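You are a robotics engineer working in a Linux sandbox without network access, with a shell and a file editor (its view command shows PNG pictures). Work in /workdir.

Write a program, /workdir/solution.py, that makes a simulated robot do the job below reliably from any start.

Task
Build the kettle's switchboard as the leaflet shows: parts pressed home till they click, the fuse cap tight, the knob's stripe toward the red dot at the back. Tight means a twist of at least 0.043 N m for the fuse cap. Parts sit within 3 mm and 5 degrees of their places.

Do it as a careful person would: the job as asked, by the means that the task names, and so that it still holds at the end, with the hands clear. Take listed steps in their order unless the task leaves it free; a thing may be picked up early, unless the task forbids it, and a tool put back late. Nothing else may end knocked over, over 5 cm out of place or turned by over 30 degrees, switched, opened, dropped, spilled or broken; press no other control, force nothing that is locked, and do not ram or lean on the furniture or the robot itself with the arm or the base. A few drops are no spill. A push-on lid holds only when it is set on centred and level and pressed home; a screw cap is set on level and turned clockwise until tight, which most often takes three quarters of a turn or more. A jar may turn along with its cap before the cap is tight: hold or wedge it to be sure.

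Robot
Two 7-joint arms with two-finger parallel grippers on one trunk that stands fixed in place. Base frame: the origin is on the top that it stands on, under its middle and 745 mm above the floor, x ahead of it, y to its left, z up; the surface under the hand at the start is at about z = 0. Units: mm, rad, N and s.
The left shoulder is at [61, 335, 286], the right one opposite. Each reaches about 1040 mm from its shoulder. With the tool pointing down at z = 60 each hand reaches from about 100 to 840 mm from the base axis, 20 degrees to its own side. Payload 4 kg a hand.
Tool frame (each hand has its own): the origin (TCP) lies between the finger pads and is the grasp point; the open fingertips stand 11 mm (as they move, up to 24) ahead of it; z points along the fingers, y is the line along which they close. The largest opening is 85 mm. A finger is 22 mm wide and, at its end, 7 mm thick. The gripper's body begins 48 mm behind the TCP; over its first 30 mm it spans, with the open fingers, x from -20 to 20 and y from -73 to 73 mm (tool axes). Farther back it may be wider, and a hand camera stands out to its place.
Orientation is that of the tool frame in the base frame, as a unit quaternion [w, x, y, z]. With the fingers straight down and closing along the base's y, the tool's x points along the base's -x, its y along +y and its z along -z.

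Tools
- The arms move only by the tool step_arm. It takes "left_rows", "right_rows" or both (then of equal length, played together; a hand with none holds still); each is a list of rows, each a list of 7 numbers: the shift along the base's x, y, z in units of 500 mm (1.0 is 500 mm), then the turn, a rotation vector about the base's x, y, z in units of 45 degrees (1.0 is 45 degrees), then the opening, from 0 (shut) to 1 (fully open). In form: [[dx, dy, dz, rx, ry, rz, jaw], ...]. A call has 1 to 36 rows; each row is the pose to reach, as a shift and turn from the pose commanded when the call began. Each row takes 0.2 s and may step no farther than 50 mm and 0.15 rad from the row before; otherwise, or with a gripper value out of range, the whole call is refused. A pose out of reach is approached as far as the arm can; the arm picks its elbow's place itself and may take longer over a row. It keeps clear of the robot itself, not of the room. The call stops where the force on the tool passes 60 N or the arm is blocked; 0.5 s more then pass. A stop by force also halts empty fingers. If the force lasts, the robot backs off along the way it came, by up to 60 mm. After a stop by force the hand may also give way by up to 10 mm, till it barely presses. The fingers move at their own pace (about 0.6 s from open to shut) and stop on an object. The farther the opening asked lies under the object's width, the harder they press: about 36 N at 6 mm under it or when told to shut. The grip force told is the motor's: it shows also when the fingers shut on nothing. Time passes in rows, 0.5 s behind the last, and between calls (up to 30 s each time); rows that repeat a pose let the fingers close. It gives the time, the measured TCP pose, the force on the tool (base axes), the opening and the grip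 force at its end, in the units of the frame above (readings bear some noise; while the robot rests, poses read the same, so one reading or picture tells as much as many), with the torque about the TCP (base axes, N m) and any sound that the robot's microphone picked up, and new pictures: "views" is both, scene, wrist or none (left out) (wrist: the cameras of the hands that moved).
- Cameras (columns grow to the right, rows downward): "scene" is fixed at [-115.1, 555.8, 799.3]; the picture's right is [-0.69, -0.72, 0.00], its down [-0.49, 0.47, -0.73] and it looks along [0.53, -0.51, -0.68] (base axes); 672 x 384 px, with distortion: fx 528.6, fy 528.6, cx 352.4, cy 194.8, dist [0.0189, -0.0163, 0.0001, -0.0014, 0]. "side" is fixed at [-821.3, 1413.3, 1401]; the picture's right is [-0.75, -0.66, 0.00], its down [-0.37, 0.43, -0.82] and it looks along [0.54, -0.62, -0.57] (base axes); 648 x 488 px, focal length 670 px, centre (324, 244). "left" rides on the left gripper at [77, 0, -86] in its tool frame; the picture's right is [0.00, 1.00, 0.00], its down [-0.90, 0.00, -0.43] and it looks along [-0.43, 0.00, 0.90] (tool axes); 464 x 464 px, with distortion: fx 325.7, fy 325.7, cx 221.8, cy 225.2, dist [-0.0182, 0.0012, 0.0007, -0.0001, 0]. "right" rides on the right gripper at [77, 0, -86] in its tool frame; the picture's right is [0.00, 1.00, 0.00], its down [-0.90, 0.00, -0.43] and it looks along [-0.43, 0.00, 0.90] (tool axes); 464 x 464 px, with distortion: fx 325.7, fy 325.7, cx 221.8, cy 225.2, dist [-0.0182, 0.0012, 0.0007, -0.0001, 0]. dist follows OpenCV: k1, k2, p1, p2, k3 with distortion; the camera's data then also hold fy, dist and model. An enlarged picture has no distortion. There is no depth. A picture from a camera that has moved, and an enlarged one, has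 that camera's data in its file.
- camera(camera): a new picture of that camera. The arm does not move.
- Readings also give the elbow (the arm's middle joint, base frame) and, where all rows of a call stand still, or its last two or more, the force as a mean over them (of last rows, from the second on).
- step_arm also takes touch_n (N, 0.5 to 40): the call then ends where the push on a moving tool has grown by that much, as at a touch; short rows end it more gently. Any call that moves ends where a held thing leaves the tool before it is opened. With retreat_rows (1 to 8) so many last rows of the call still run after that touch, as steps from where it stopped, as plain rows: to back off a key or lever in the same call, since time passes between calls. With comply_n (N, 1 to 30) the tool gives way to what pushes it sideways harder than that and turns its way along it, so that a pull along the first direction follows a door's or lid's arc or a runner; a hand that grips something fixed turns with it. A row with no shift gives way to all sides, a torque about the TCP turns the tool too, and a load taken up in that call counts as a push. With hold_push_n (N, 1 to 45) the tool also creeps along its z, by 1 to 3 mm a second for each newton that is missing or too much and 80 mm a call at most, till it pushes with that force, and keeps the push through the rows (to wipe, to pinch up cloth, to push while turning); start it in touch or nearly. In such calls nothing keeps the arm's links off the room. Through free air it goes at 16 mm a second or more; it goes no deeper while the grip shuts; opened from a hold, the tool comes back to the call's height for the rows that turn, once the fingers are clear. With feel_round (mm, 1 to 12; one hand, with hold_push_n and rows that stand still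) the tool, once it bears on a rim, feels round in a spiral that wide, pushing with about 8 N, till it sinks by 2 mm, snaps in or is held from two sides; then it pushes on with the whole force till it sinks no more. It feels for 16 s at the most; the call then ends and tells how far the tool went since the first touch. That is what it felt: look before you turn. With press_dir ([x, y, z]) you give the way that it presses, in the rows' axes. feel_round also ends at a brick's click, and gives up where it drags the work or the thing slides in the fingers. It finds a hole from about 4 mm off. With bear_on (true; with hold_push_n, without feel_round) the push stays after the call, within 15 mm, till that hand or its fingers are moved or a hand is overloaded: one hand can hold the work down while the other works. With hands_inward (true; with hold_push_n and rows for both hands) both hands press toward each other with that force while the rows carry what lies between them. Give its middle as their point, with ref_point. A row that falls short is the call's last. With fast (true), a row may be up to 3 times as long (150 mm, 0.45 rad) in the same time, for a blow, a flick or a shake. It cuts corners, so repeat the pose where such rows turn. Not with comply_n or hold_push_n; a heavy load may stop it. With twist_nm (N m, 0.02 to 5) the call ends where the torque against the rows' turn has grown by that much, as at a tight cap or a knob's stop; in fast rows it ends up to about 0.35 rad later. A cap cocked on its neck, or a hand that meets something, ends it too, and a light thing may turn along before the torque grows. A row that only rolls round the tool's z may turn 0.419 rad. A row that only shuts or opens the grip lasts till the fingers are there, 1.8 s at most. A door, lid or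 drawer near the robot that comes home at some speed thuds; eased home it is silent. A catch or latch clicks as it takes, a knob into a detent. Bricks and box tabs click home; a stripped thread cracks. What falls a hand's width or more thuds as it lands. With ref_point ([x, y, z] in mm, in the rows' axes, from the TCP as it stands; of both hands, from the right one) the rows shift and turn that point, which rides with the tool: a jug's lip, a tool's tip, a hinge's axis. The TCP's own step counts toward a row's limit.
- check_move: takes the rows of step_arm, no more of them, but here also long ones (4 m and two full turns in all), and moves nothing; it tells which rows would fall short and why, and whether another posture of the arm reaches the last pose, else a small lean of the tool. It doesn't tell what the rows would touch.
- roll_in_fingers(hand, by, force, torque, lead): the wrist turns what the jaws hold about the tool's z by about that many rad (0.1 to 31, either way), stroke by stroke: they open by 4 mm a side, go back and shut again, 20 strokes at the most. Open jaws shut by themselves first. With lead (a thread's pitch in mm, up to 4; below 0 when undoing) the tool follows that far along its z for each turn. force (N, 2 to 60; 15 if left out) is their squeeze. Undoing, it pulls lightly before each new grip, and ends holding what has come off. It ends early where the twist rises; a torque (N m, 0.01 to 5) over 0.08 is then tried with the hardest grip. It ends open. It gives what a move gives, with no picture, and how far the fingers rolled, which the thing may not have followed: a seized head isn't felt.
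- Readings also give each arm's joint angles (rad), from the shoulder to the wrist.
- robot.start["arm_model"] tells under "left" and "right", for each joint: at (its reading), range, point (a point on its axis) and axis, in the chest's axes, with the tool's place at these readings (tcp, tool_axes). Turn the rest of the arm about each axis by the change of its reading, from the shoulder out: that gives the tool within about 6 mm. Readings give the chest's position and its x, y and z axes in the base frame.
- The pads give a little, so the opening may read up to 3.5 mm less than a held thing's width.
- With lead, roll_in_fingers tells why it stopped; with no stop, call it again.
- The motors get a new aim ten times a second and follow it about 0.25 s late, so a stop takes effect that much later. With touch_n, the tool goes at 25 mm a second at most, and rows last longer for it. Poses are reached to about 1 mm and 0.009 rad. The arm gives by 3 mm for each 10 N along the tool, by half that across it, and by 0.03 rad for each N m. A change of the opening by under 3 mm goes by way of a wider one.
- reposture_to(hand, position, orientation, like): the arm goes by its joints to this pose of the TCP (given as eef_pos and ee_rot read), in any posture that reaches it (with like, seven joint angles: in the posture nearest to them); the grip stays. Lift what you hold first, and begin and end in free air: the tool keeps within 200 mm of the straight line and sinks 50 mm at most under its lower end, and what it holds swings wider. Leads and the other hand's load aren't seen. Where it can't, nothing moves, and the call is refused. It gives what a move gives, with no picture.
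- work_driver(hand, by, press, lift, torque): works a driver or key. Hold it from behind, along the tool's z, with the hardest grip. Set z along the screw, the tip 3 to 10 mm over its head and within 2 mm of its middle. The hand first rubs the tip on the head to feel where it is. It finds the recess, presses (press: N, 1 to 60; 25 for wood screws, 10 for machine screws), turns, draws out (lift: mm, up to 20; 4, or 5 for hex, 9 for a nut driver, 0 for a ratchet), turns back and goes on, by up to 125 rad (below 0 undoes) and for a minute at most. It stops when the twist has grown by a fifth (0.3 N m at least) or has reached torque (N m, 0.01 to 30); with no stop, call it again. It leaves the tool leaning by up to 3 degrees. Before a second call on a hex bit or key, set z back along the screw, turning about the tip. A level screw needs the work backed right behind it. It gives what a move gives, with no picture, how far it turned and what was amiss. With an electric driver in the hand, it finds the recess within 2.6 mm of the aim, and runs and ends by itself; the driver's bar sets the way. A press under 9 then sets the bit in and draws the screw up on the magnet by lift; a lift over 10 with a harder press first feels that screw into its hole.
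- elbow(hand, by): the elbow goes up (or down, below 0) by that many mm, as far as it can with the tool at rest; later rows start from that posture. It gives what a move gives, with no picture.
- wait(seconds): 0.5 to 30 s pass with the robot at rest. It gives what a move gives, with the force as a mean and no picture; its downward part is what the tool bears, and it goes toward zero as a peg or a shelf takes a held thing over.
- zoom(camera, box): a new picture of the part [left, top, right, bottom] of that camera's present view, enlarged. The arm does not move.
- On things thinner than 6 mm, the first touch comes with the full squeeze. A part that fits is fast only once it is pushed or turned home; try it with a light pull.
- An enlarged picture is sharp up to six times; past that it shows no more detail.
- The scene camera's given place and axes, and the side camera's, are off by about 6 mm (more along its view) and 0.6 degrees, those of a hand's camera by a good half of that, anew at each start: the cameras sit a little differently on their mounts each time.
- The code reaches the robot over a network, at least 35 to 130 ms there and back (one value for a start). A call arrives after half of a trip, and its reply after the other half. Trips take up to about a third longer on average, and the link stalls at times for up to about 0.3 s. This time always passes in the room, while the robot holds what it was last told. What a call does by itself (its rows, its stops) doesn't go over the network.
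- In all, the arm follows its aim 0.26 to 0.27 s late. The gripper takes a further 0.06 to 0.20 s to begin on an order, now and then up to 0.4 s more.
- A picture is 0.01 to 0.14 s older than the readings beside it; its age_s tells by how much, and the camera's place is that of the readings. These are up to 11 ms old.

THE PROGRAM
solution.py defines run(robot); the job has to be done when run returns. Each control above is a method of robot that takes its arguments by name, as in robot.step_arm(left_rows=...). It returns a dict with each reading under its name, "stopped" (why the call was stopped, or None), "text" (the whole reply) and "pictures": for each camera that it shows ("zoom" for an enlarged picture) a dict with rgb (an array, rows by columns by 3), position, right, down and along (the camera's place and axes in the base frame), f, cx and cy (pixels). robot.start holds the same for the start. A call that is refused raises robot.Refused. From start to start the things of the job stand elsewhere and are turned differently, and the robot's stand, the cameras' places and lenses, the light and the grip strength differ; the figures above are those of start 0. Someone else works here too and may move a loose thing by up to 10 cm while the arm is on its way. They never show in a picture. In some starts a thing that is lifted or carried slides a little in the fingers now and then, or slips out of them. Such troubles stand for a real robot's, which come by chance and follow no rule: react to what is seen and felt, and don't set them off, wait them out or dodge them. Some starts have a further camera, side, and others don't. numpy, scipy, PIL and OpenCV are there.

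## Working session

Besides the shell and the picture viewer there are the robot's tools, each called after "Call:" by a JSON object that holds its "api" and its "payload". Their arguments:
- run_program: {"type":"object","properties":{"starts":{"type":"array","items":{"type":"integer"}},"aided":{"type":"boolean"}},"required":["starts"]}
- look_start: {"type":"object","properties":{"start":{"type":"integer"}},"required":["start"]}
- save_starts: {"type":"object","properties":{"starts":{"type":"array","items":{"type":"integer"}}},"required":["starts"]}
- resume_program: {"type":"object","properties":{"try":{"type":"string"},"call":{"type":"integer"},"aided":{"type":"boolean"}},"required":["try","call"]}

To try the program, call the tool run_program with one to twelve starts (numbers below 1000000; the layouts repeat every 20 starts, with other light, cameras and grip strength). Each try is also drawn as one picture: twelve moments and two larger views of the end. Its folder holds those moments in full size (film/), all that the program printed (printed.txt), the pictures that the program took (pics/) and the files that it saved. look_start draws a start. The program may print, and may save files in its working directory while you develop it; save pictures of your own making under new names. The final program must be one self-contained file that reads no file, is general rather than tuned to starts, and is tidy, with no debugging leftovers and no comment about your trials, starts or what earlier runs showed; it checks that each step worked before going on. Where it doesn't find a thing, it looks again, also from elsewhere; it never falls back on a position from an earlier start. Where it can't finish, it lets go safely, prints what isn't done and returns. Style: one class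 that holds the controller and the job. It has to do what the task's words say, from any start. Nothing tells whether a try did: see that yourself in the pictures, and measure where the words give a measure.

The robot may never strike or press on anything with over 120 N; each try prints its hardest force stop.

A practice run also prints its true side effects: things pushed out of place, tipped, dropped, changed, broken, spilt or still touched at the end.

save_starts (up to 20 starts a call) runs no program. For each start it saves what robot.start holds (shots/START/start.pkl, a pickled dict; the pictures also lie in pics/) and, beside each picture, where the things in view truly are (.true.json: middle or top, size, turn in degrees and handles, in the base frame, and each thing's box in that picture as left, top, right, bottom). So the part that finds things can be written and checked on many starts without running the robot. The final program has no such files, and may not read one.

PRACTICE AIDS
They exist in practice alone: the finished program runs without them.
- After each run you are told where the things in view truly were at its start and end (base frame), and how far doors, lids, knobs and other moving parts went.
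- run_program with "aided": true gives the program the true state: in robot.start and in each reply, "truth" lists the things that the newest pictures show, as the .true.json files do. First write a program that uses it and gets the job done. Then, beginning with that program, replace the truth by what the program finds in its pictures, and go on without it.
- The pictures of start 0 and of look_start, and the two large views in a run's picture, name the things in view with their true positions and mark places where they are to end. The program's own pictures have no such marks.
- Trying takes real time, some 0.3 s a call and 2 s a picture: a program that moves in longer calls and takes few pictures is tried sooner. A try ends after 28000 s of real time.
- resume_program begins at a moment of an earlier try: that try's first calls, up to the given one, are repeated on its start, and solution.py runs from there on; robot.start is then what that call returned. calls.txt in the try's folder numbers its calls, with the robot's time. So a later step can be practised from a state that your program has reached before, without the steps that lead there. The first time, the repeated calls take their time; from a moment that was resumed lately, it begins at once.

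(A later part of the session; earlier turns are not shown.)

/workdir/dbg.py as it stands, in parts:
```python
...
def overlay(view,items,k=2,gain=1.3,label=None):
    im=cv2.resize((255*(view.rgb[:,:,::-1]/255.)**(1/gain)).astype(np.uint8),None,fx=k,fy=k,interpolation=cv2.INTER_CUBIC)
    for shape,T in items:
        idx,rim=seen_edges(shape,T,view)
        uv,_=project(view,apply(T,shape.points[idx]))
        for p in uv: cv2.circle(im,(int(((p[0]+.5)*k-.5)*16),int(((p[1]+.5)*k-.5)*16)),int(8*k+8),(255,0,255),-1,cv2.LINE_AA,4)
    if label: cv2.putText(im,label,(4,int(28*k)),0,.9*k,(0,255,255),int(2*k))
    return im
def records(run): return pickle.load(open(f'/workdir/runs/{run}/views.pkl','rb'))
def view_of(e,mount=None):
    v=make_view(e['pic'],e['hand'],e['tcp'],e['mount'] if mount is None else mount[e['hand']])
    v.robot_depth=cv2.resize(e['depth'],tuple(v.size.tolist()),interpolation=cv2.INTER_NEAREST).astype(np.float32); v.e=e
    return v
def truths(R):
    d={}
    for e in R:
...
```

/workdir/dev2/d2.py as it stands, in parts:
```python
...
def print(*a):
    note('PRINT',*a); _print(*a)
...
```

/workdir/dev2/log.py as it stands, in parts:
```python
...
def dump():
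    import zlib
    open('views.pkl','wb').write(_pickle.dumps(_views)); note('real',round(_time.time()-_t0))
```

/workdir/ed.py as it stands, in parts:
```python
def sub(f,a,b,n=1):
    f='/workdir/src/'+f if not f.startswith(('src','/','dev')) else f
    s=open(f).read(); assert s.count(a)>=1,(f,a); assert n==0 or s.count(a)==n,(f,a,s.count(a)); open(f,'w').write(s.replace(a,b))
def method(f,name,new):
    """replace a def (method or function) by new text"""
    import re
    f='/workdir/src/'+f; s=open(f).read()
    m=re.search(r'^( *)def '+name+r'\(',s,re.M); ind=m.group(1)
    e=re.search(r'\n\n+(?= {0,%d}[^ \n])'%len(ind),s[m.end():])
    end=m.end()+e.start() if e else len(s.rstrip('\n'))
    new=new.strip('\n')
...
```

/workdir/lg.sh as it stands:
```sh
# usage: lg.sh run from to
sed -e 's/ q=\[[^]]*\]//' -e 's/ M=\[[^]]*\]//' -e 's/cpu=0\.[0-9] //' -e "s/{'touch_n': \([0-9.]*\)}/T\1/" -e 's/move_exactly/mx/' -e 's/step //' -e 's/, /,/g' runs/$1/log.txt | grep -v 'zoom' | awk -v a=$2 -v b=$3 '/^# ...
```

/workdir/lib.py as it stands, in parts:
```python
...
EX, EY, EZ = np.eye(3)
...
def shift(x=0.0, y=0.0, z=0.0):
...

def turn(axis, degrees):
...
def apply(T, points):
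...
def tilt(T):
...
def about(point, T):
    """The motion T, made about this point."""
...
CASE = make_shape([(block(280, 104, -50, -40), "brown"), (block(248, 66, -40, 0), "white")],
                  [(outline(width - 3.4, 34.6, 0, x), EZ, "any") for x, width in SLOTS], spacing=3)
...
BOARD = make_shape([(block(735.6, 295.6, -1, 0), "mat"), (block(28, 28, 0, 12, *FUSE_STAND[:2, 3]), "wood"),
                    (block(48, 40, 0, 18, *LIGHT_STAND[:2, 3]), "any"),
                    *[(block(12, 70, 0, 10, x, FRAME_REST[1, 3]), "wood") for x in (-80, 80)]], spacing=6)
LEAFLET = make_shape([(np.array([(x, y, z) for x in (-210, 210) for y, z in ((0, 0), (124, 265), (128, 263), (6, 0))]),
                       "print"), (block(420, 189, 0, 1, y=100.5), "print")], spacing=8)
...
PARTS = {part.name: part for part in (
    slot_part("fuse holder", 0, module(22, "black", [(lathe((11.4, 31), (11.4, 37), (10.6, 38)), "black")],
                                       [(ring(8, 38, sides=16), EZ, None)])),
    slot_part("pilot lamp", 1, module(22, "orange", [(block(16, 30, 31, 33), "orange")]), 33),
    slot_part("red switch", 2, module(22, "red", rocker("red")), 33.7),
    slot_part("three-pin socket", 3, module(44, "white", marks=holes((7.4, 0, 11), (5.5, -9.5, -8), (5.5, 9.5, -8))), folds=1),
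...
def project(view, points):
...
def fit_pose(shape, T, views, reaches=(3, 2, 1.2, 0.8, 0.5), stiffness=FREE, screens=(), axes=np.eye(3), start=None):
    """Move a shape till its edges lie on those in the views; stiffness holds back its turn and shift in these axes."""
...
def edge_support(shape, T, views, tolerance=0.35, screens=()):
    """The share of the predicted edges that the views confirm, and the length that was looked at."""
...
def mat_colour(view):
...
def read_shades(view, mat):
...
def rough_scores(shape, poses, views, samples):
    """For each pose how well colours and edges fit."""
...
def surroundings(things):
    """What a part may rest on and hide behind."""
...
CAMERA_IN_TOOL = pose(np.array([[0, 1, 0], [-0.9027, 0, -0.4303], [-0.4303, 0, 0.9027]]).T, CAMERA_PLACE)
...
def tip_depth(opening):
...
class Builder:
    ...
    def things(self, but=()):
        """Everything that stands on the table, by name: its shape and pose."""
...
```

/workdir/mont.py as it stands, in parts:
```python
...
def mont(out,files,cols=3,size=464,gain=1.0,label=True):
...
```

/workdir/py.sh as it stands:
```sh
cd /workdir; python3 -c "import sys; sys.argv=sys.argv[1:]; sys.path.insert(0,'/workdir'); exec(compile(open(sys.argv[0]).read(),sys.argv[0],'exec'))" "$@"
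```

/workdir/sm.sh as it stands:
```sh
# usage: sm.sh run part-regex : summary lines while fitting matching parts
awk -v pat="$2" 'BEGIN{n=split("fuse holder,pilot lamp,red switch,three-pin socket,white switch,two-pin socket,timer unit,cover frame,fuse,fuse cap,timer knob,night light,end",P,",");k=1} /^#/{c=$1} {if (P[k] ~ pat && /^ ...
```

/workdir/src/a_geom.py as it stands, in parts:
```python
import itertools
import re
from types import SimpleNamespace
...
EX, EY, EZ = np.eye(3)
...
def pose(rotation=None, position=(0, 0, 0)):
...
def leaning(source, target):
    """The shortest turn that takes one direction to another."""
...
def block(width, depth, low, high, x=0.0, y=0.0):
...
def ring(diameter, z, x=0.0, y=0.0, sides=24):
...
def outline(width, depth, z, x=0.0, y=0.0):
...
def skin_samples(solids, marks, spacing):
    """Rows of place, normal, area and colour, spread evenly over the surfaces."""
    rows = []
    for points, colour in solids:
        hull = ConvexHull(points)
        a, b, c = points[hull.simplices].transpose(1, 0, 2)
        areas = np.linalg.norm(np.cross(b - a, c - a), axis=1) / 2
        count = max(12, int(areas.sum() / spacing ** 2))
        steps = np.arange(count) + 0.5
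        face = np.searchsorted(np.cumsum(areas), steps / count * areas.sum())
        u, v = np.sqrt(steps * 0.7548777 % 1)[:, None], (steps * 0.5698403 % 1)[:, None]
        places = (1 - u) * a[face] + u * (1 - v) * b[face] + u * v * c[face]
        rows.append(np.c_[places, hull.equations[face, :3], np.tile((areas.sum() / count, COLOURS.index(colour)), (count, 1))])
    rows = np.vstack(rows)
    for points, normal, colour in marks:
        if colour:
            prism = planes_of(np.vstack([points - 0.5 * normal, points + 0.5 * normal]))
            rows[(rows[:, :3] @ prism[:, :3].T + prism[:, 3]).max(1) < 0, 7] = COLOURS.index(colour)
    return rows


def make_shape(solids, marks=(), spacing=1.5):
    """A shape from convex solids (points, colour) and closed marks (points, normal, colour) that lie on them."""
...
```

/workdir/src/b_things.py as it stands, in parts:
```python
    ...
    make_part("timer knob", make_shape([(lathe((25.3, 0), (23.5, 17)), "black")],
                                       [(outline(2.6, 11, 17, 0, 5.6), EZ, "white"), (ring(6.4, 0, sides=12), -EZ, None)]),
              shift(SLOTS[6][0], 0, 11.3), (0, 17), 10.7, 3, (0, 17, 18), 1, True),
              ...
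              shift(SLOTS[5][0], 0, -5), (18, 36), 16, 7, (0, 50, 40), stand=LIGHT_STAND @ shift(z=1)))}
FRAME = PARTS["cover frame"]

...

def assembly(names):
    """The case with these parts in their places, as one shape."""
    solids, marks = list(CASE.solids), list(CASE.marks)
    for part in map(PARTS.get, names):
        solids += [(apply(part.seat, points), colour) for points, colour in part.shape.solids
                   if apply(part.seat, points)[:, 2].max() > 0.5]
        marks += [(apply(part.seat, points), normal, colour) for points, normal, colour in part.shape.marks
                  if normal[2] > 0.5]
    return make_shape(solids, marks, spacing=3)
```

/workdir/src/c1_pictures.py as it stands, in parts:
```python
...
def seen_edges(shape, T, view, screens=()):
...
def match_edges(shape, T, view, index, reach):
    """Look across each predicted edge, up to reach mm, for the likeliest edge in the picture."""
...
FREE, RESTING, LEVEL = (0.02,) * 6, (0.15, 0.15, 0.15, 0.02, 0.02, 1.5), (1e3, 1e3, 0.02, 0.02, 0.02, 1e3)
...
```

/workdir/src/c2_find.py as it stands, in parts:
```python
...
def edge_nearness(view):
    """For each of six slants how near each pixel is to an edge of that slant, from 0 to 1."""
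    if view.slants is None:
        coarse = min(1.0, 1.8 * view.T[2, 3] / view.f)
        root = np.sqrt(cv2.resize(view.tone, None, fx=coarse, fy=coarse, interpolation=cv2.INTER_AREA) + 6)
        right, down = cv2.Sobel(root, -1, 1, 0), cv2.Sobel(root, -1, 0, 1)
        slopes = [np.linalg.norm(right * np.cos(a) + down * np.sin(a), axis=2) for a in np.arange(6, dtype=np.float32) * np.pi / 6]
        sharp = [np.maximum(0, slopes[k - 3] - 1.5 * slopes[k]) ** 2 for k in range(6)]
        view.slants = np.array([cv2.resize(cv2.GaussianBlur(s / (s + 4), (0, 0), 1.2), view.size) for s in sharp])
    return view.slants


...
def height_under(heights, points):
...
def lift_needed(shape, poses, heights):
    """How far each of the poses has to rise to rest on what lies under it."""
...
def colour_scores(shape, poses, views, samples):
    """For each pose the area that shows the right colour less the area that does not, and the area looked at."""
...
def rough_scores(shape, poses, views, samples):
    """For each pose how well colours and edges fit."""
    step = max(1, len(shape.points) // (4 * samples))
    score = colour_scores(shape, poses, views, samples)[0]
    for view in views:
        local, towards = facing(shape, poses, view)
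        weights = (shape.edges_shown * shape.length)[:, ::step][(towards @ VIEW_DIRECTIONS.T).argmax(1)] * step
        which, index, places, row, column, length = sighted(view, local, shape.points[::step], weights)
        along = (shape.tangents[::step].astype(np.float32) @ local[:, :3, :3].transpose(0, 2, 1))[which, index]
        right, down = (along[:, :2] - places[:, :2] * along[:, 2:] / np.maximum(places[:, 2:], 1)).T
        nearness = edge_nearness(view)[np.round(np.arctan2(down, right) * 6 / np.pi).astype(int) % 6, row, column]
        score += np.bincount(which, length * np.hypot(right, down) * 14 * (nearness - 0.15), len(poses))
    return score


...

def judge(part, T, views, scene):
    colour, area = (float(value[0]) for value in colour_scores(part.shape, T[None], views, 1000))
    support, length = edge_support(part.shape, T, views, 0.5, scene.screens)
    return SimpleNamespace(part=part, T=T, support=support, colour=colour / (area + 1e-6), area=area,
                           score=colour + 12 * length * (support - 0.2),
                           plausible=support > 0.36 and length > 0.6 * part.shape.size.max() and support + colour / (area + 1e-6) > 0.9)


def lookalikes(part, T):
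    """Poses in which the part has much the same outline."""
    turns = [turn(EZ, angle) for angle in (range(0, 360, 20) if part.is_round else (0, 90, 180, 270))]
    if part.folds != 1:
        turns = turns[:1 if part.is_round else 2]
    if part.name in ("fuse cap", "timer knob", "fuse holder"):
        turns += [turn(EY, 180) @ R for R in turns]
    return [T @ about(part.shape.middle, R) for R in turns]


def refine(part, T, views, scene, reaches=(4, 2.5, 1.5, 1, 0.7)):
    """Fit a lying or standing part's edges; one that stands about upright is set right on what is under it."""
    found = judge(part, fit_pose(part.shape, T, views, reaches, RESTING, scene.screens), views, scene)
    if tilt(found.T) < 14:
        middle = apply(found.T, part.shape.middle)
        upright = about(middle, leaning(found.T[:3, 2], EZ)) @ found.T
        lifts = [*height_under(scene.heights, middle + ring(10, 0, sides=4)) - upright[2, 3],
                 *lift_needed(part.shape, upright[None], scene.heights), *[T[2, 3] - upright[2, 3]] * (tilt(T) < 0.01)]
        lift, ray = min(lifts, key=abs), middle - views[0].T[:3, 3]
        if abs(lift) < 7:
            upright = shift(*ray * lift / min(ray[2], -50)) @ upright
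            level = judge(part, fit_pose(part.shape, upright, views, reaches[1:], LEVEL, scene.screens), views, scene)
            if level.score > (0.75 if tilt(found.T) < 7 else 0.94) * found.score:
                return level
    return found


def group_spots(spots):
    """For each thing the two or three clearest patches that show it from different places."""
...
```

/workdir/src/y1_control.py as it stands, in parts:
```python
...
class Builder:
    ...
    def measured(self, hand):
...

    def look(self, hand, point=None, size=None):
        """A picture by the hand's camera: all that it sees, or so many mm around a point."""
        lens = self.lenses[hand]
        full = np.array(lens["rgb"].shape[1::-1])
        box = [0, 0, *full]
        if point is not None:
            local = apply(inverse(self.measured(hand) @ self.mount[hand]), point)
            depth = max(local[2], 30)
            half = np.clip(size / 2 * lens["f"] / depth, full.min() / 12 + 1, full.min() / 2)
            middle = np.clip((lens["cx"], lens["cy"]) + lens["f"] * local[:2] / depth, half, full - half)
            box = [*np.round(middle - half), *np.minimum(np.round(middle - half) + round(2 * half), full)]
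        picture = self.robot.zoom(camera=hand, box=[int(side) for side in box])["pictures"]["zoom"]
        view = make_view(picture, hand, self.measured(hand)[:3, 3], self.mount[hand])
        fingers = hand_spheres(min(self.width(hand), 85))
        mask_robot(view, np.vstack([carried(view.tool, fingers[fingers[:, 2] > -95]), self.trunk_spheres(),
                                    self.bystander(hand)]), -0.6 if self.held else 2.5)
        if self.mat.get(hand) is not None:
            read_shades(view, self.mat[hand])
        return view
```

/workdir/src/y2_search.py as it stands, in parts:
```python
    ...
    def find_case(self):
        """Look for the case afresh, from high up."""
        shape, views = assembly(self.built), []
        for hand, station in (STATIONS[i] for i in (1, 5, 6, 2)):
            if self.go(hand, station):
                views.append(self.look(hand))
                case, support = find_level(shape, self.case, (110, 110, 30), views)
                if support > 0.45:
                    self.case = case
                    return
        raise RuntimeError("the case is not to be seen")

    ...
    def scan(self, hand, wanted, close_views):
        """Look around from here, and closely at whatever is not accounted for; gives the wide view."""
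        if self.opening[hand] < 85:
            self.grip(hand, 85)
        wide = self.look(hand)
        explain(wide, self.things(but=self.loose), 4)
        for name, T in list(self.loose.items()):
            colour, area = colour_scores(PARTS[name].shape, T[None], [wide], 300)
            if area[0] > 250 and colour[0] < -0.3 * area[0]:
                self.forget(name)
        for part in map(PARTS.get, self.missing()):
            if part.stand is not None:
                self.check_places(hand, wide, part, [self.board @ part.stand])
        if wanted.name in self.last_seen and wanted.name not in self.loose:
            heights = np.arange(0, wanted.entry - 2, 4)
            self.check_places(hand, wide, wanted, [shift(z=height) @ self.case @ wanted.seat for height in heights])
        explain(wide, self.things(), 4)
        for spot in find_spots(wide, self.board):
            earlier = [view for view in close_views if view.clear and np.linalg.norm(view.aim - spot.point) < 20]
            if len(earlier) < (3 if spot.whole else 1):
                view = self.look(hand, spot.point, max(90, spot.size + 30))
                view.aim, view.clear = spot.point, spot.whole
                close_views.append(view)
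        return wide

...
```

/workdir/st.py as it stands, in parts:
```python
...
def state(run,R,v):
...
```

```bash
cd /workdir && for r in 019_start0 019_start1 022_start5 022_start7 022_start9 022_start15; do echo "$r: $(grep -o '^#[0-9]* .*heard: [a-z, ]*' runs/$r/log.txt | sed -E 's/^(#[0-9]*) .* ([a-z_]*<[a-z_<]*) .*heard: /\1 \2 /' | tr '\n' ';')"; done; grep -h "roll" runs/022_start{9,15}/log.txt | cut -c1-600; sh sm.sh 022_start15 'fuse cap' 200 | grep -v search; sh sm.sh 022_start15 '^fuse$' 200 | grep -v search;  sh sm.sh 022_start10 'holder' 200 | grep -v search
```

```text
019_start0: #127 feel_way<press snap;#166 feel_way<press snap;#203 feel_way<press snap;#236 feel_way<press snap;#266 feel_way<press snap;#295 feel_way<press snap;#328 feel_way<press snap;#359 feel_way<press snap;
019_start1: #131 feel_way<press snap;#161 feel_way<press snap;#189 feel_way<press snap;#220 feel_way<press snap;#245 feel_way<press snap;#280 feel_way<press snap;#311 feel_way<press snap;#340 feel_way<press snap;
022_start5: #116 feel_way<press snap e;#139 feel_way<press snap e;#194 feel_way<press snap e;#217 feel_way<press snap e;#239 feel_way<press snap e;#261 feel_way<press snap e;#283 feel_way<press snap e;#328 feel_way<press snap e;
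022_start7: #101 feel_way<press snap e;#158 feel_way<press snap e;#181 feel_way<press snap e;#203 feel_way<press snap e;#227 feel_way<press snap e;#250 feel_way<press snap e;#272 feel_way<press snap e;#297 feel_way<press snap e;
022_start9: #99 feel_way<press snap e;#122 feel_way<press snap e;#150 feel_way<press snap e;#173 feel_way<press snap e;#198 feel_way<press snap e;#220 feel_way<press snap e;#243 feel_way<press snap e;#267 feel_way<press snap e;#479 feel_way<press snap e;#502 feel_way<press snap e;
022_start15: #124 feel_way<press snap e;#146 feel_way<press snap e;#173 feel_way<press snap e;#197 feel_way<press snap e;#219 feel_way<press snap e;#241 feel_way<press snap e;#265 feel_way<press snap e;#289 feel_way<press snap e;#376 feel_way<press snap e;#385 turn_straight<advance pop e;#415 feel_way<press snap e;
#454 t=897.2 cpu=0.0 roll right 0 screw<advance {'by': 16, 'force': 15, 'torque': 0.12, 'lead': 1.5} p=[330.4, -9.2, 100.9] F=[1.1, 0.2, -0.7] M=[0.0, 0.01, 0.0] w=29.5 q=[1.1, 0.6, 0.4, 1.9, -0.3, 0.7, -1.2] fingers rolled: 12.392 | strokes: 6 | stopped: the twist at the wrist rose to the torque asked for
#350 t=775.5 cpu=0.0 roll left 0 screw<advance {'by': 16, 'force': 15, 'torque': 0.12, 'lead': 1.5} p=[380.9, 91.1, 101.5] F=[-0.2, 0.5, -0.8] M=[0.0, 0.0, 0.02] w=30.1 q=[0.1, 0.6, -0.8, 1.9, 0.6, 0.8, 1.5] fingers rolled: 12.322 | strokes: 6 | stopped: the twist at the wrist rose to the torque asked for
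#331 plan fuse cap left cost 1.05 w 20 spare 18 grasp [0.0,0.0,29.08] r[0.0,0.0,0.0] slant 0 seat [380.6,90.9,72.5] tilt 0.0 yaw 149.8
#333 look_at_part fuse cap sup 0.73 col 0.91 [313.3,305.6,9.0] tilt 0.0 yaw 163.4 moved [0.4 0.4]
#339 sight_held [1.53,-0.1,-27.3] r[-0.0,0.1,1.1] sure True at [380.1,92.8,102.3] tilt 0.1 yaw 151.0
#343 sight_held [1.55,-0.12,-27.3] r[-0.0,0.1,1.1] sure True at [380.4,90.2,81.5] tilt 0.6 yaw 150.0
#357 confirm True sup 0.57 col 0.81 [0.2,0.2,0.0] tilt 0.0 yaw 2.4
#357 fit ========== fuse cap done
#293 plan fuse left cost 0.99 w 6 spare 18 grasp [0.0,0.0,46.32] r[-0.0,-0.0,-90.0] slant 0 seat [380.8,91.1,58.3] tilt 0.0 yaw -120.1
#296 look_at_part fuse sup 0.66 col 0.14 [435.1,300.3,9.0] tilt 0.0 yaw -89.6 moved [0.6 0.7]
#296 PRINT Trouble with the fuse: it is no longer where it was.
#307 plan fuse left cost 0.89 w 6 spare 18 grasp [0.0,0.0,46.32] r[-0.0,-0.0,-90.0] slant 0 seat [380.8,91.1,58.3] tilt 0.0 yaw -120.1
#310 look_at_part fuse sup 0.58 col 0.37 [428.0,300.0,5.8] tilt 4.9 yaw -94.3 moved [7.8 6.4]
#316 sight_held [-1.15,0.14,-45.72] r[0.3,0.3,90.1] sure False at [381.3,89.4,101.7] tilt 0.1 yaw -119.5
#320 sight_held [-1.75,-0.54,-50.57] r[-17.3,-16.5,86.1] sure False at [381.7,90.6,76.5] tilt 21.9 yaw -123.1
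#331 confirm True sup 0.81 col 0.25 [-0.8,-0.5,-0.0] tilt 0.0 yaw 0.3
#331 fit ========== fuse done
#23 survey board [289.8,-60.5,9.0] tilt 0.0 yaw -90.0 case [329.8,-60.3,59.0] tilt 0.0 yaw -90.0 leaflet [462.1,-170.4,0.0] tilt 0.0 yaw -88.3
#83 plan fuse holder left cost 6.94 w 40 spare 7.0 grasp [-13.71,0.0,1.89] r[-166.3,0.0,68.9] slant 52 rest [272.0,337.0,11.4] tilt 90.0 yaw 90.0
#86 look_at_part fuse holder sup 0.79 col 0.92 [504.1,71.1,36.5] tilt 154.8 yaw -101.9 moved [1.4 0.8]
#90 PRINT Trouble with the fuse holder: the way with it is barred.
#108 plan fuse holder left cost 4.68 w 22 spare 18 grasp [-0.0,-15.72,9.78] r[100.8,100.8,-41.8] slant 20 rest [260.0,337.0,20.4] tilt 90.0 yaw 0.0
#110 look_at_part fuse holder sup 0.86 col 0.59 [264.2,357.6,36.4] tilt 154.4 yaw -100.6 moved [0.8 2.1]
#115 REFUSED reposture_to swing<travel it found no way there; nothing moved
#115 REFUSED reposture_to swing<travel it found no way there; nothing moved
#115 PRINT Trouble with the fuse holder: the way with it is barred.
#135 plan fuse holder left cost 4.86 w 22 spare 18 grasp [-0.0,-21.45,13.12] r[90.7,-90.7,52.4] slant 35 rest [212.0,253.0,29.5] tilt 90.0 yaw 0.0
#138 look_at_part fuse holder sup 0.87 col 0.77 [251.7,357.8,36.6] tilt 154.9 yaw -101.0 moved [0.4 2.7]
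#145 sight_held [-21.01,0.19,-13.19] r[-90.8,90.7,-52.4] sure False at [211.4,254.5,65.0] tilt 90.6 yaw -0.2
#149 plan fuse holder left cost 3.42 w 22 spare 18 grasp [-0.0,-15.82,38.9] r[23.5,-23.5,87.8] slant 60 rest [212.0,344.0,0.6] tilt 0.0 yaw 135.0
#150 REFUSED reposture_to swing<travel it found no way there; nothing moved
#150 PRINT Trouble with the fuse holder: the way to it is barred.
#150 plan fuse holder left cost 4.92 w 22 spare 18 grasp [-0.0,-15.82,38.9] r[23.5,-23.5,87.8] slant 60 rest [212.0,344.0,0.6] tilt 0.0 yaw 135.0
#153 look_at_part fuse holder sup 0.00 col -0.89 [210.4,271.5,18.2] tilt 69.3 yaw 168.4 moved [ 21.2 167.5]
#153 PRINT Trouble with the fuse holder: it is no longer where it was.
#154 PRINT dev limit
```

```bash
cd /workdir && sh lg.sh 022_start10 139 155 230; cat > /tmp/v1.py <<'EOF'
from st import *
R=records('022_start10'); ims=[]
for e in R[-4:]:
    print(e['n'],e['who'],[t for t in e['truth'] if t['name']=='fuse holder'])
    ims.append(overlay(view_of(e),[],1,1.3,str(e['n'])))
mont('/tmp/m.png',ims,4,350)
EOF
sh py.sh /tmp/v1.py
```

```text
#139 t=255.0 left 2 pick<advance  p=[291.8,350.5,55.7] F=[-0.2,-0.2,-1.3] w=40.0  e=[0.4,0.4,-0.2]
#140 t=258.3 left 12 feel_way<pick T6 p=[276.8,353.1,34.2] F=[-0.7,0.5,0.7] w=40.0  e=[0.6,0.1,0.4]
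#141 t=259.7 left 1 grip<pick  p=[276.7,352.9,34.2] F=[0.0,-0.3,0.5] w=22.0  e=[0.3,-0.1,0.3]
#142 t=261.3 left 4 pick<advance  p=[276.1,352.7,64.3] F=[0.5,-0.5,0.5] w=22.0  e=[-0.3,-0.3,0.4]
#143 t=266.6 left 20 travel<carry  p=[236.6,298.2,77.8] F=[0.2,0.0,-0.5] w=22.0  e=[0.5,-0.4,-0.3]
#144 t=270.4 left 12 travel<carry  p=[211.8,266.3,86.8] F=[0.9,0.1,-0.1] w=22.0  e=[-0.2,0.3,0.3]
>> sight_held [-21.01,0.19,-13.19] r[-90.8,90.7,-52.4] sure False at [211.4,254.5,65.0] tilt 90.6 yaw -0.2
#146 t=272.5 left 2 put_down<advance  p=[212.0,264.6,71.1] F=[0.8,0.1,-0.1] w=22.0  e=[-0.2,0.0,-0.3]
#147 t=275.6 left 11 feel_way<put_down T4 p=[211.7,264.5,50.4] F=[-0.1,0.3,0.9] w=22.0  e=[-0.5,-0.1,0.5]
#148 t=276.8 left 1 grip<let_go  p=[211.6,264.5,49.3] F=[1.5,0.4,0.0] w=29.5  e=[-0.5,-0.1,-0.7]
#149 t=278.4 left 4 back_off<put_down  p=[211.2,242.3,88.9] F=[-0.2,0.0,0.5] w=29.5  e=[-0.7,0.3,-0.1]
>> plan fuse holder left cost 3.42 w 22 spare 18 grasp [-0.0,-15.82,38.9] r[23.5,-23.5,87.8] slant 60 rest [212.0,344.0,0.6] tilt 0.0 yaw 135.0
#150 t=288.3 cpu=7.6 left 7 travel<go  p=[212.4,241.8,380.3] F=[-0.5,0.5,0.2] w=39.9  e=[0.7,-0.3,0.3]
REFUSED reposture_to swing<travel it found no way there; nothing moved
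PRINT Trouble with the fuse holder: the way to it is barred.
>> plan fuse holder left cost 4.92 w 22 spare 18 grasp [-0.0,-15.82,38.9] r[23.5,-23.5,87.8] slant 60 rest [212.0,344.0,0.6] tilt 0.0 yaw 135.0
#151 t=316.2 cpu=11.4 repo left 0 swing<travel  p=[211.7,330.8,379.7] F=[0.4,-0.8,0.0] w=39.9 
#152 t=319.2 left 7 travel<go  p=[210.7,331.0,66.5] F=[0.4,-0.2,-0.1] w=39.9  e=[-0.8,0.2,-0.4]
>> look_at_part fuse holder sup 0.00 col -0.89 [210.4,271.5,18.2] tilt 69.3 yaw 168.4 moved [ 21.2 167.5]
PRINT Trouble with the fuse holder: it is no longer where it was.
#154 t=321.6 left 4 back_off<recover  p=[210.9,370.2,89.4] F=[-0.8,-0.2,0.1] w=39.9  e=[-0.5,0.5,-0.0]
PRINT dev limit
real 1355
135 scan [{'name': 'fuse holder', 'centre': [260.0, 356.0, 19.0], 'size': [22.0, 40.0, 38.0], 'yaw': 79.0, 'tilt': 155, 'foot_top_z': [-6.0, 45.0]}]
138 look_at_part [{'name': 'fuse holder', 'centre': [260.0, 356.0, 19.0], 'size': [22.0, 40.0, 38.0], 'yaw': 79.0, 'tilt': 155, 'foot_top_z': [-6.0, 45.0]}]
145 put_down [{'name': 'fuse holder', 'centre': [211.0, 273.0, 65.0], 'size': [22.0, 40.0, 38.0], 'yaw': 179.0, 'tilt': 91, 'foot_top_z': [45.0, 85.0]}]
153 look_at_part [{'name': 'fuse holder', 'centre': [266.0, 196.0, 29.0], 'size': [22.0, 40.0, 38.0], 'yaw': -122.0, 'tilt': 90, 'foot_top_z': [9.0, 49.0]}]
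```

View /tmp/m.png

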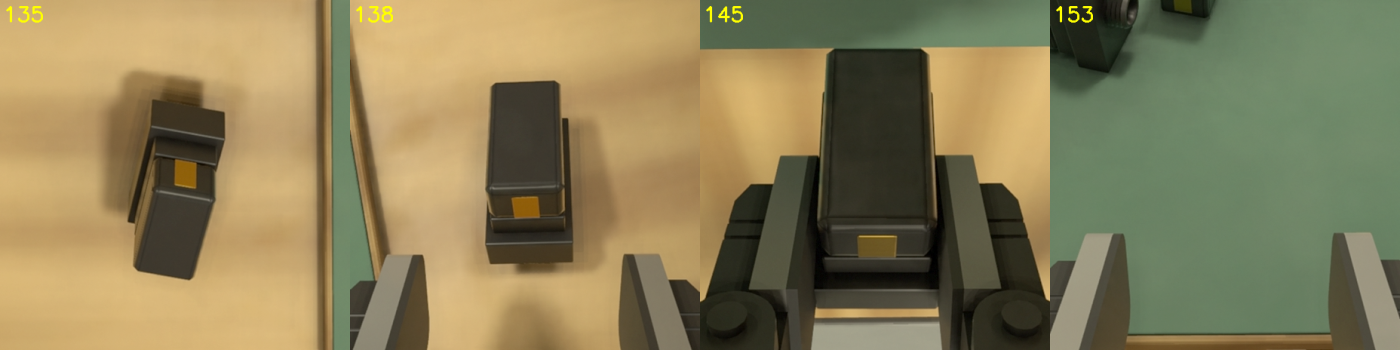

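```bash
cd /workdir && cat > /tmp/h1.py <<'EOF'
from st import *
keep=[]
for run in ('022_start5','022_start7','022_start9','022_start15','022_start10'):
    R=records(run)
    for i,e in enumerate(R):
        if e['held'] and e['who'] in('sight','put_down'):
            b=state(run,R,i); keep.append((run,e,{k:T for k,(s,T) in b.things().items()}))
    del R
pickle.dump(keep,open('/tmp/held.pkl','wb')); print(len(keep))
EOF
sh py.sh /tmp/h1.py; cat > /tmp/h2.py <<'EOF'
from dbg import *
SH={**{k:p.shape for k,p in PARTS.items()},'board':BOARD,'case':CASE,'leaflet':LEAFLET}
ims=[]
for run,e,th in pickle.load(open('/tmp/held.pkl','rb')):
    name,H=e['held']
    if name!='fuse': continue
    v=view_of(e); shape=PARTS[name].shape; screens=surroundings({k:(SH[k],T) for k,T in th.items()}).screens; tool=v.tool; views=[v]
    t=[t for t in e['truth'] if t['name']==name][0]
    def fit(guess,pitch,depth):
        T=fit_pose(shape,guess,views,(2.5,1.5,1,.7,.5),(8,pitch,.2,.02,.02,depth),screens,tool[:3,:3]); return edge_support(shape,T,views,.4,screens),T
    slips=np.array([tool@about((0,0,tip_depth(6)-4),shift(x,0,z)@turn(EY,a))@H for x,z,a in itertools.product(range(-10,11,2),range(-4,13,2),range(-30,31,5))])
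    read_shades(v,np.array([80,110,85.],np.float32))
    lk=slips[np.argsort(-rough_scores(shape,slips,views,150))[:3]]
    print(run,e['n'],t['centre'],t['tilt'],t['foot_top_z'])
    res=[fit(tool@H,8,3)]+[fit(g,.1,.1) for g in (tool@H,*lk)]
    for s,T in res: print('    ',np.round(s,2),apply(T,shape.middle).round(1),round(tilt(T),1))
    if e['point'] is not None:
        c=project(v,apply(tool@H,shape.middle))[0].astype(int)
        for T in (res[0][1],max(res[1:],key=lambda r:r[0][0])[1]): ims.append(overlay(v,[(shape,T)],3,1.6)[3*c[1]-380:3*c[1]+380,3*c[0]-200:3*c[0]+200])
cv2.imwrite('/tmp/m.png',cv2.resize(np.hstack(ims),None,fx=.7,fy=.7,interpolation=cv2.INTER_AREA))
EOF
sh py.sh /tmp/h2.py
```

```text
139
022_start7 350 [384.0, 139.0, 120.0] 8 [102.0, 138.0]
     [ 0.41 84.98] [381.3 140.8 118. ] 0.1
     [ 0.44 88.65] [381.  140.7 117.2] 2.1
     [  0.43 102.18] [373.7 144.9 122.5] 31.2
     [  0.44 101.96] [373.6 145.  122.1] 27.5
     [  0.42 102.1 ] [374.9 144.2 120.4] 32.6
022_start7 353 [383.0, 140.0, 100.0] 7 [82.0, 118.0]
     [ 0.49 87.8 ] [380.1 141.3  97.6] 0.2
     [ 0.51 88.96] [380.3 141.2  97.4] 1.5
     [  0.5  101.61] [375.1 144.2  96.8] 27.8
     [  0.51 101.76] [374.3 144.8  95.4] 29.0
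     [  0.45 102.11] [374.4 144.7 101.3] 32.3
022_start7 354 [383.0, 140.0, 100.0] 7 [82.0, 118.0]
     [ 0.55 87.84] [380.1 141.5  97.6] 0.2
     [ 0.53 88.96] [379.9 141.2  97.1] 1.4
     [  0.55 101.72] [373.8 144.9  95. ] 28.4
     [  0.56 101.61] [374.7 144.5  96.4] 27.7
     [  0.57 101.84] [374.1 144.8  95.2] 29.8
022_start9 289 [330.0, -10.0, 120.0] 1 [103.0, 138.0]
     [ 0.57 85.68] [329.7 -10.  120.6] 0.2
     [ 0.57 85.88] [329.5  -9.7 119.9] 0.4
     [  0.48 100.91] [326.8  -4.2 109.3] 27.7
     [ 0.5  99.53] [327.7  -6.  113.3] 29.4
     [ 0.48 98.71] [327.4  -5.2 111.2] 26.0
022_start9 292 [332.0, -9.0, 98.0] 1 [80.0, 116.0]
     [ 0.47 85.66] [331.4  -9.2  98.2] 0.2
     [ 0.49 86.81] [331.3  -9.   97.6] 1.7
     [  0.5  100.23] [328.6  -3.7  95.3] 32.7
     [ 0.48 97.56] [328.7  -3.6  98.3] 18.3
     [  0.48 100.17] [328.5  -3.5  95.1] 31.6
022_start9 293 [332.0, -9.0, 98.0] 1 [81.0, 116.0]
     [ 0.64 85.71] [331.2  -9.2  98.2] 0.2
     [ 0.64 86.39] [331.   -8.8  97.6] 1.1
     [ 0.56 97.23] [330.8  -8.4  92.1] 18.2
     [ 0.64 87.26] [328.5  -3.7  91.9] 18.8
     [ 0.63 84.6 ] [327.9  -2.5  89.8] 20.1
022_start15 316 [385.0, 88.0, 122.0] 5 [105.0, 140.0]
     [ 0.33 85.28] [381.3  89.3 119.2] 0.2
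     [ 0.34 85.59] [381.2  89.4 119. ] 0.5
     [ 0.44 79.96] [370.4  94.4 119.7] 7.8
     [ 0.46 79.06] [369.2  95.2 120.1] 14.1
     [ 0.45 74.92] [370.2  94.5 121.6] 14.4
022_start15 319 [384.0, 88.0, 103.0] 5 [85.0, 120.0]
     [ 0.37 84.8 ] [380.8  90.7  98.9] 0.3
     [ 0.46 81.97] [381.4  90.9  99. ] 1.6
     [  0.44 101.24] [380.8  90.2 104.9] 28.6
     [  0.37 101.81] [377.6  92.4  99.1] 33.2
     [ 0.34 91.62] [375.2  92.9  96.8] 30.4
022_start15 320 [384.0, 89.0, 102.0] 5 [85.0, 120.0]
     [ 0.44 87.01] [380.6  90.9  98.9] 0.2
     [ 0.48 89.05] [381.4  90.4  99.1] 3.0
     [ 0.59 90.47] [383.2  89.2 101. ] 5.4
     [ 0.58 91.86] [380.7  91.   96. ] 7.6
     [ 0.57 91.53] [381.6  90.3  97.9] 7.0
```

View /tmp/m.png

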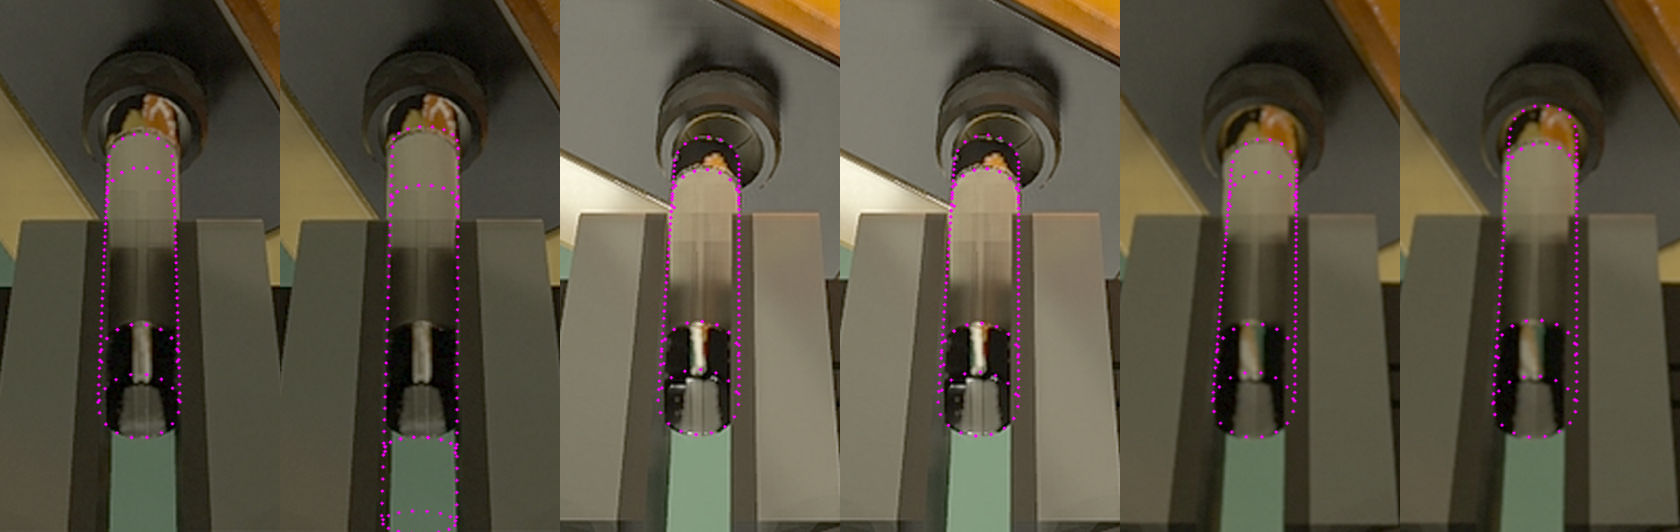

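```bash
cd /workdir && cp -r src keep/src_022 && cat > /tmp/e1.py <<'EOF'
from ed import *
# memory
method('c1_pictures.py','make_view','''
def make_view(picture, hand, tcp, mount, pixels=None):
    """A hand camera's picture, reduced to so many pixels across, with the tool's pose and the camera's."""
    u, _, vt = np.linalg.svd(np.c_[picture["right"], picture["down"], picture["along"]])
    tool = pose(u @ vt @ CAMERA_IN_TOOL[:3, :3].T, tcp)
    tone = np.array(picture["rgb"], np.float32)
    scale = min(1.0, (pixels or np.inf) / tone.shape[1])
    tone = cv2.GaussianBlur(cv2.resize(tone, None, fx=scale, fy=scale, interpolation=cv2.INTER_AREA), (0, 0), 0.8)
    return SimpleNamespace(tone=tone, hand=hand, tool=tool, T=tool @ mount, f=scale * float(picture["f"]),
                           centre=scale * (np.array([picture["cx"], picture["cy"]]) + 0.5) - 0.5,
                           size=np.array(tone.shape[1::-1]), robot_depth=np.full(tone.shape[:2], 1e4, np.float32))
''')
sub('c2_find.py','edge of that slant, from 0 to 1."""\n    if','edge of that slant, from 0 to 255."""\n    if')
sub('c2_find.py','np.array([cv2.resize(cv2.GaussianBlur(s / (s + 4), (0, 0), 1.2), view.size) for s in sharp])','np.uint8([cv2.resize(cv2.GaussianBlur(255 * s / (s + 4), (0, 0), 1.2), view.size) for s in sharp])')
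sub('c2_find.py','(nearness - 0.15)','(nearness / 255 - 0.15)')
sub('c2_find.py','''    """For each pose how well colours and edges fit."""
''','''    """For each pose how well colours and edges fit."""
    if len(poses) > 600:
        return np.concatenate([rough_scores(shape, half, views, samples) for half in np.array_split(poses, 2)])
''')
sub('y1_control.py','def look(self, hand, point=None, size=None):','def look(self, hand, point=None, size=None, pixels=None):')
sub('y1_control.py','self.measured(hand)[:3, 3], self.mount[hand])','self.measured(hand)[:3, 3], self.mount[hand], pixels)')
sub('y2_search.py','''                view = self.look(hand, spot.point, max(90, spot.size + 30))
''','''                size = max(90, spot.size + 30)
                view = self.look(hand, spot.point, size, round(3.3 * size))
''')
# knob
sub('b_things.py','[(outline(2.6, 11, 17, 0, 5.6), EZ, "white")','[(outline(2.6, 11, 17.8, 0, 5.6), EZ, "white")')
sub('a_geom.py','[points - 0.5 * normal, points + 0.5 * normal]','[points - normal, points + normal]')
sub('b_things.py','FRAME = PARTS["cover frame"]','''FRAME, FUSE, CAP, KNOB = map(PARTS.get, ("cover frame", "fuse", "fuse cap", "timer knob"))
STRIPE = make_shape([(block(2.6, 11, 17.7, 17.8, y=5.6), "white")], spacing=0.7)''')
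sub('b_things.py','def assembly(names):','@functools.cache\ndef assembly(*names):')
sub('a_geom.py','import itertools\n','import functools\nimport itertools\n')
for f in ('y2_search.py','y4_job.py'): sub(f,'assembly(self.built)','assembly(*self.built)',0)
method('c2_find.py','judge','''
def judge(part, T, views, scene):
    """How well a part in this pose agrees with the views. The fuse, all glass and mirror, has no colour to go by."""
    colour, area = (float(value[0]) for value in colour_scores(part.shape, T[None], views, 1000))
    support, length = edge_support(part.shape, T, views, 0.5, scene.screens)
    share = 0.35 if part is FUSE else colour / (area + 1e-6)
    return SimpleNamespace(part=part, T=T, support=support, colour=share, score=colour + 12 * length * (support - 0.2),
                           plausible=support > max(0.36, 0.9 - share) and length > 0.6 * part.shape.size.max())


def follow_stripe(part, T, views, screens):
    """The pose of a part, for the knob turned about its axis to where the stripe's own edges point."""
    if part is not KNOB:
        return T
    stripe = fit_pose(STRIPE, T, views, (1.2, 0.8, 0.6, 0.4, 0.4), LEVEL, screens, T[:3, :3])
    return pose(stripe[:3, :3], T[:3, 3]) if edge_support(STRIPE, stripe, views, 0.3, screens)[0] > 0.6 else T
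''')
method('c2_find.py','refine','''
def refine(part, T, views, scene, reaches=(4, 2.5, 1.5, 1, 0.7)):
    """Fit a lying or standing part's edges; one that stands about upright is set right on what is under it."""
    found = judge(part, fit_pose(part.shape, T, views, reaches, RESTING, scene.screens), views, scene)
    standing = found.T if tilt(found.T) < 14 else T
    if tilt(standing) < 14:
        middle = apply(standing, part.shape.middle)
        upright = about(middle, leaning(standing[:3, 2], EZ)) @ standing
        lifts = [*height_under(scene.heights, middle + ring(10, 0, sides=4)) - upright[2, 3],
                 *lift_needed(part.shape, upright[None], scene.heights), *[T[2, 3] - upright[2, 3]] * (tilt(T) < 0.01)]
        lift, ray = min(lifts, key=abs), middle - views[0].T[:3, 3]
        if abs(lift) < 7:
            upright = shift(*ray * lift / min(ray[2], -50)) @ upright
            level = judge(part, fit_pose(part.shape, upright, views, reaches[1:], LEVEL, scene.screens), views, scene)
            if level.score > (0.75 if tilt(found.T) < 7 or part is FRAME else 0.94) * found.score:
                return level
    return found
''')
sub('c2_find.py','if part.name in ("fuse cap", "timer knob", "fuse holder"):','if part.shape.solids[-1][1] == "black":')
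EOF
sh py.sh /tmp/e1.py
cat > /tmp/e2.py <<'EOF'
from ed import *
s=open('/workdir/dbg.py').read()
s=s.replace("view.rgb[:,:,::-1]/255.","view.tone[:,:,::-1]/255.")
s=s.replace("def records(run): return pickle.load(open(f'/workdir/runs/{run}/views.pkl','rb'))","""def records(run):
    out=[]
    with open(f'/workdir/runs/{run}/views.pkl','rb') as f:
        while True:
            try: x=pickle.load(f)
            except (EOFError,pickle.UnpicklingError): return out
            out+=x if isinstance(x,list) else [x]""")
s=s.replace("def view_of(e,mount=None):","def view_of(e,mount=None,pixels=None):").replace("mount[e['hand']])\n","mount[e['hand']],pixels or e.get('pixels'))\n")
open('/workdir/dbg.py','w').write(s)
EOF
sh py.sh /tmp/e2.py; grep -n "\.rgb\|\.area\b" src/*.py | grep -v "spot\|shape.area"; ls /tmp/*.py | tr '\n' ' '
```

```text
/tmp/bd.py /tmp/big.py /tmp/c1.py /tmp/c2.py /tmp/cal.py /tmp/col.py /tmp/col2.py /tmp/col3.py /tmp/e1.py /tmp/e2.py /tmp/f1.py /tmp/f2.py /tmp/f3.py /tmp/g.py /tmp/h1.py /tmp/h2.py /tmp/k.py /tmp/k1.py /tmp/k2.py /tmp/lf.py /tmp/mk.py /tmp/old_pictures.py /tmp/p.py /tmp/p1.py /tmp/p2.py /tmp/r.py /tmp/r2.py /tmp/rec.py /tmp/t.py /tmp/v1.py /tmp/v2.py /tmp/w1.py 
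```

```bash
cd /workdir && cat > /tmp/e3.py <<'EOF'
from ed import *
method('c1_pictures.py','edge_support','''
def edge_support(shape, T, views, tolerance=0.35, screens=(), upright=1.0):
    """The share of the predicted edges that the views confirm, and their length; upright weighs those that run down the picture."""
    found = total = 0.0
    for view in views:
        index, plain = seen_edges(shape, T, view, screens)
        if len(index) > 2:
            m = match_edges(shape, T, view, index, tolerance)
            weight = m.weight * plain * (m.across ** 2 @ (upright, 1))
            found += (weight * m.strength * np.exp(-0.5 * (m.offset / max(tolerance * m.scale, 0.8)) ** 2)).sum()
            total += weight.sum()
    return found / (total + 1e-6), total
''')
EOF
sh py.sh /tmp/e3.py; grep -h "sight_held" runs/019_start1/log.txt | cut -c1-120 | head -30; sed -n '/def sight_held/,/held.T = inv/p' keep/src_019/y4_job.py | head -30
cat > /tmp/h3.py <<'EOF'
from dbg import *
SH={**{k:p.shape for k,p in PARTS.items()},'board':BOARD,'case':CASE,'leaflet':LEAFLET}
mats={}
D=[]
for run,e,th in pickle.load(open('/tmp/held.pkl','rb')):
    if (run,e['hand']) not in mats:
        for x in records(run)[:8]:
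            if x['point'] is None and (run,x['hand']) not in mats: mats[run,x['hand']]=mat_colour(view_of(x))
    D.append((run,e,th,mats[run,e['hand']]))
pickle.dump(D,open('/tmp/held2.pkl','wb'))
EOF
sh py.sh /tmp/h3.py
```

```text
>> sight_held [-0.43, 0.16, -40.9] r[0.0, -0.1, -0.0] sure True at [379.7, 91.2, 101.3] tilt 0.2 yaw -90.2
>> sight_held [0.23, -0.16, -40.9] r[0.0, -0.0, -0.0] sure True at [379.6, 89.7, 62.9] tilt 0.5 yaw -89.8
>> sight_held [-8.12, 0.16, -43.28] r[0.0, 4.2, -0.0] sure False at [378.8, 70.3, 99.8] tilt 4.0 yaw -89.8
>> sight_held [-7.56, -0.0, -43.14] r[0.0, 3.0, -0.0] sure False at [380.0, 67.6, 62.9] tilt 1.0 yaw -90.1
>> sight_held [7.72, 0.12, -40.69] r[-0.1, 0.0, 180.0] sure True at [378.5, 47.2, 99.3] tilt 0.3 yaw -90.3
>> sight_held [7.81, 0.39, -40.7] r[-0.1, -0.0, 180.0] sure True at [380.5, 44.6, 65.4] tilt 0.4 yaw -89.7
>> sight_held [0.38, 0.47, -45.09] r[0.8, -0.0, -180.0] sure False at [378.1, 10.8, 98.5] tilt 0.6 yaw -90.0
>> sight_held [-0.05, 0.49, -44.69] r[-0.1, -0.0, -180.0] sure False at [379.7, 11.6, 63.6] tilt 0.6 yaw -90.4
>> sight_held [-7.23, -0.08, -41.2] r[0.0, 0.0, -0.0] sure True at [380.2, -23.0, 103.4] tilt 0.2 yaw -89.8
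>> sight_held [-7.07, 0.07, -41.21] r[0.0, 0.0, -0.0] sure True at [379.5, -20.0, 61.8] tilt 0.2 yaw -90.2
>> sight_held [-5.0, -0.1, -42.61] r[-21.2, -0.0, -178.7] sure False at [380.5, -56.5, 100.3] tilt 1.2 yaw 89.7
>> sight_held [-6.92, 0.02, -46.29] r[-23.2, -0.0, -178.5] sure False at [379.0, -54.8, 57.8] tilt 1.2 yaw 90.2
>> sight_held [-7.09, -0.02, -46.31] r[23.6, 0.0, 178.4] sure False at [379.2, -53.5, 60.3] tilt 0.1 yaw 89.8
>> sight_held [-6.6, 0.38, -41.02] r[-23.1, -0.0, -178.5] sure True at [378.6, -103.4, 102.4] tilt 0.3 yaw -89.9
>> sight_held [-6.47, 0.44, -41.02] r[-23.2, -0.1, -178.4] sure True at [380.0, -97.2, 63.0] tilt 0.4 yaw -90.3
>> sight_held [39.4, 0.53, -18.66] r[-1.2, -0.0, 179.8] sure False at [380.5, -13.2, 104.4] tilt 0.8 yaw -90.3
>> sight_held [39.35, 0.38, -19.4] r[-0.1, -0.0, 179.6] sure False at [380.9, -9.1, 72.5] tilt 0.9 yaw -90.5
    def sight_held(self, views):
        """Measure how the part lies in the fingers."""
        held = self.held
        shape, tool = held.part.shape, self.measured(held.hand)
        screens, expected = surroundings(self.things()).screens, tool @ held.T
        spin = 0.2 if held.part.is_round else 8

        def fit(guess, pitch, depth):
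            T = fit_pose(shape, guess, views, (2.5, 1.5, 1, 0.7, 0.5), (8, pitch, spin, 0.02, 0.02, depth), screens, tool[:3, :3])
            return edge_support(shape, T, views, 0.4, screens)[0], T

        slips = np.array([tool @ about((0, 0, tip_depth(held.width) - 4), shift(x, 0, z) @ turn(EY, angle)) @ held.T
                          for x, z, angle in itertools.product(range(-10, 11, 2), range(-4, 13, 2), range(-30, 31, 5))])
        likeliest = slips[np.argsort(-rough_scores(shape, slips, views, 150))[:3]]
        support, T = fit(expected, *((8, 3) if held.sure else (0.5, 0.7)))
        free_support, free = max((fit(guess, 0.1, 0.1) for guess in (expected, *likeliest)), key=lambda item: item[0])
        if free_support > support + 0.1:
            support, T, held.sure = free_support, free, False
        if support < 0.25:
            raise RuntimeError("it cannot be made out in the fingers")
        held.T = inverse(tool) @ T
```

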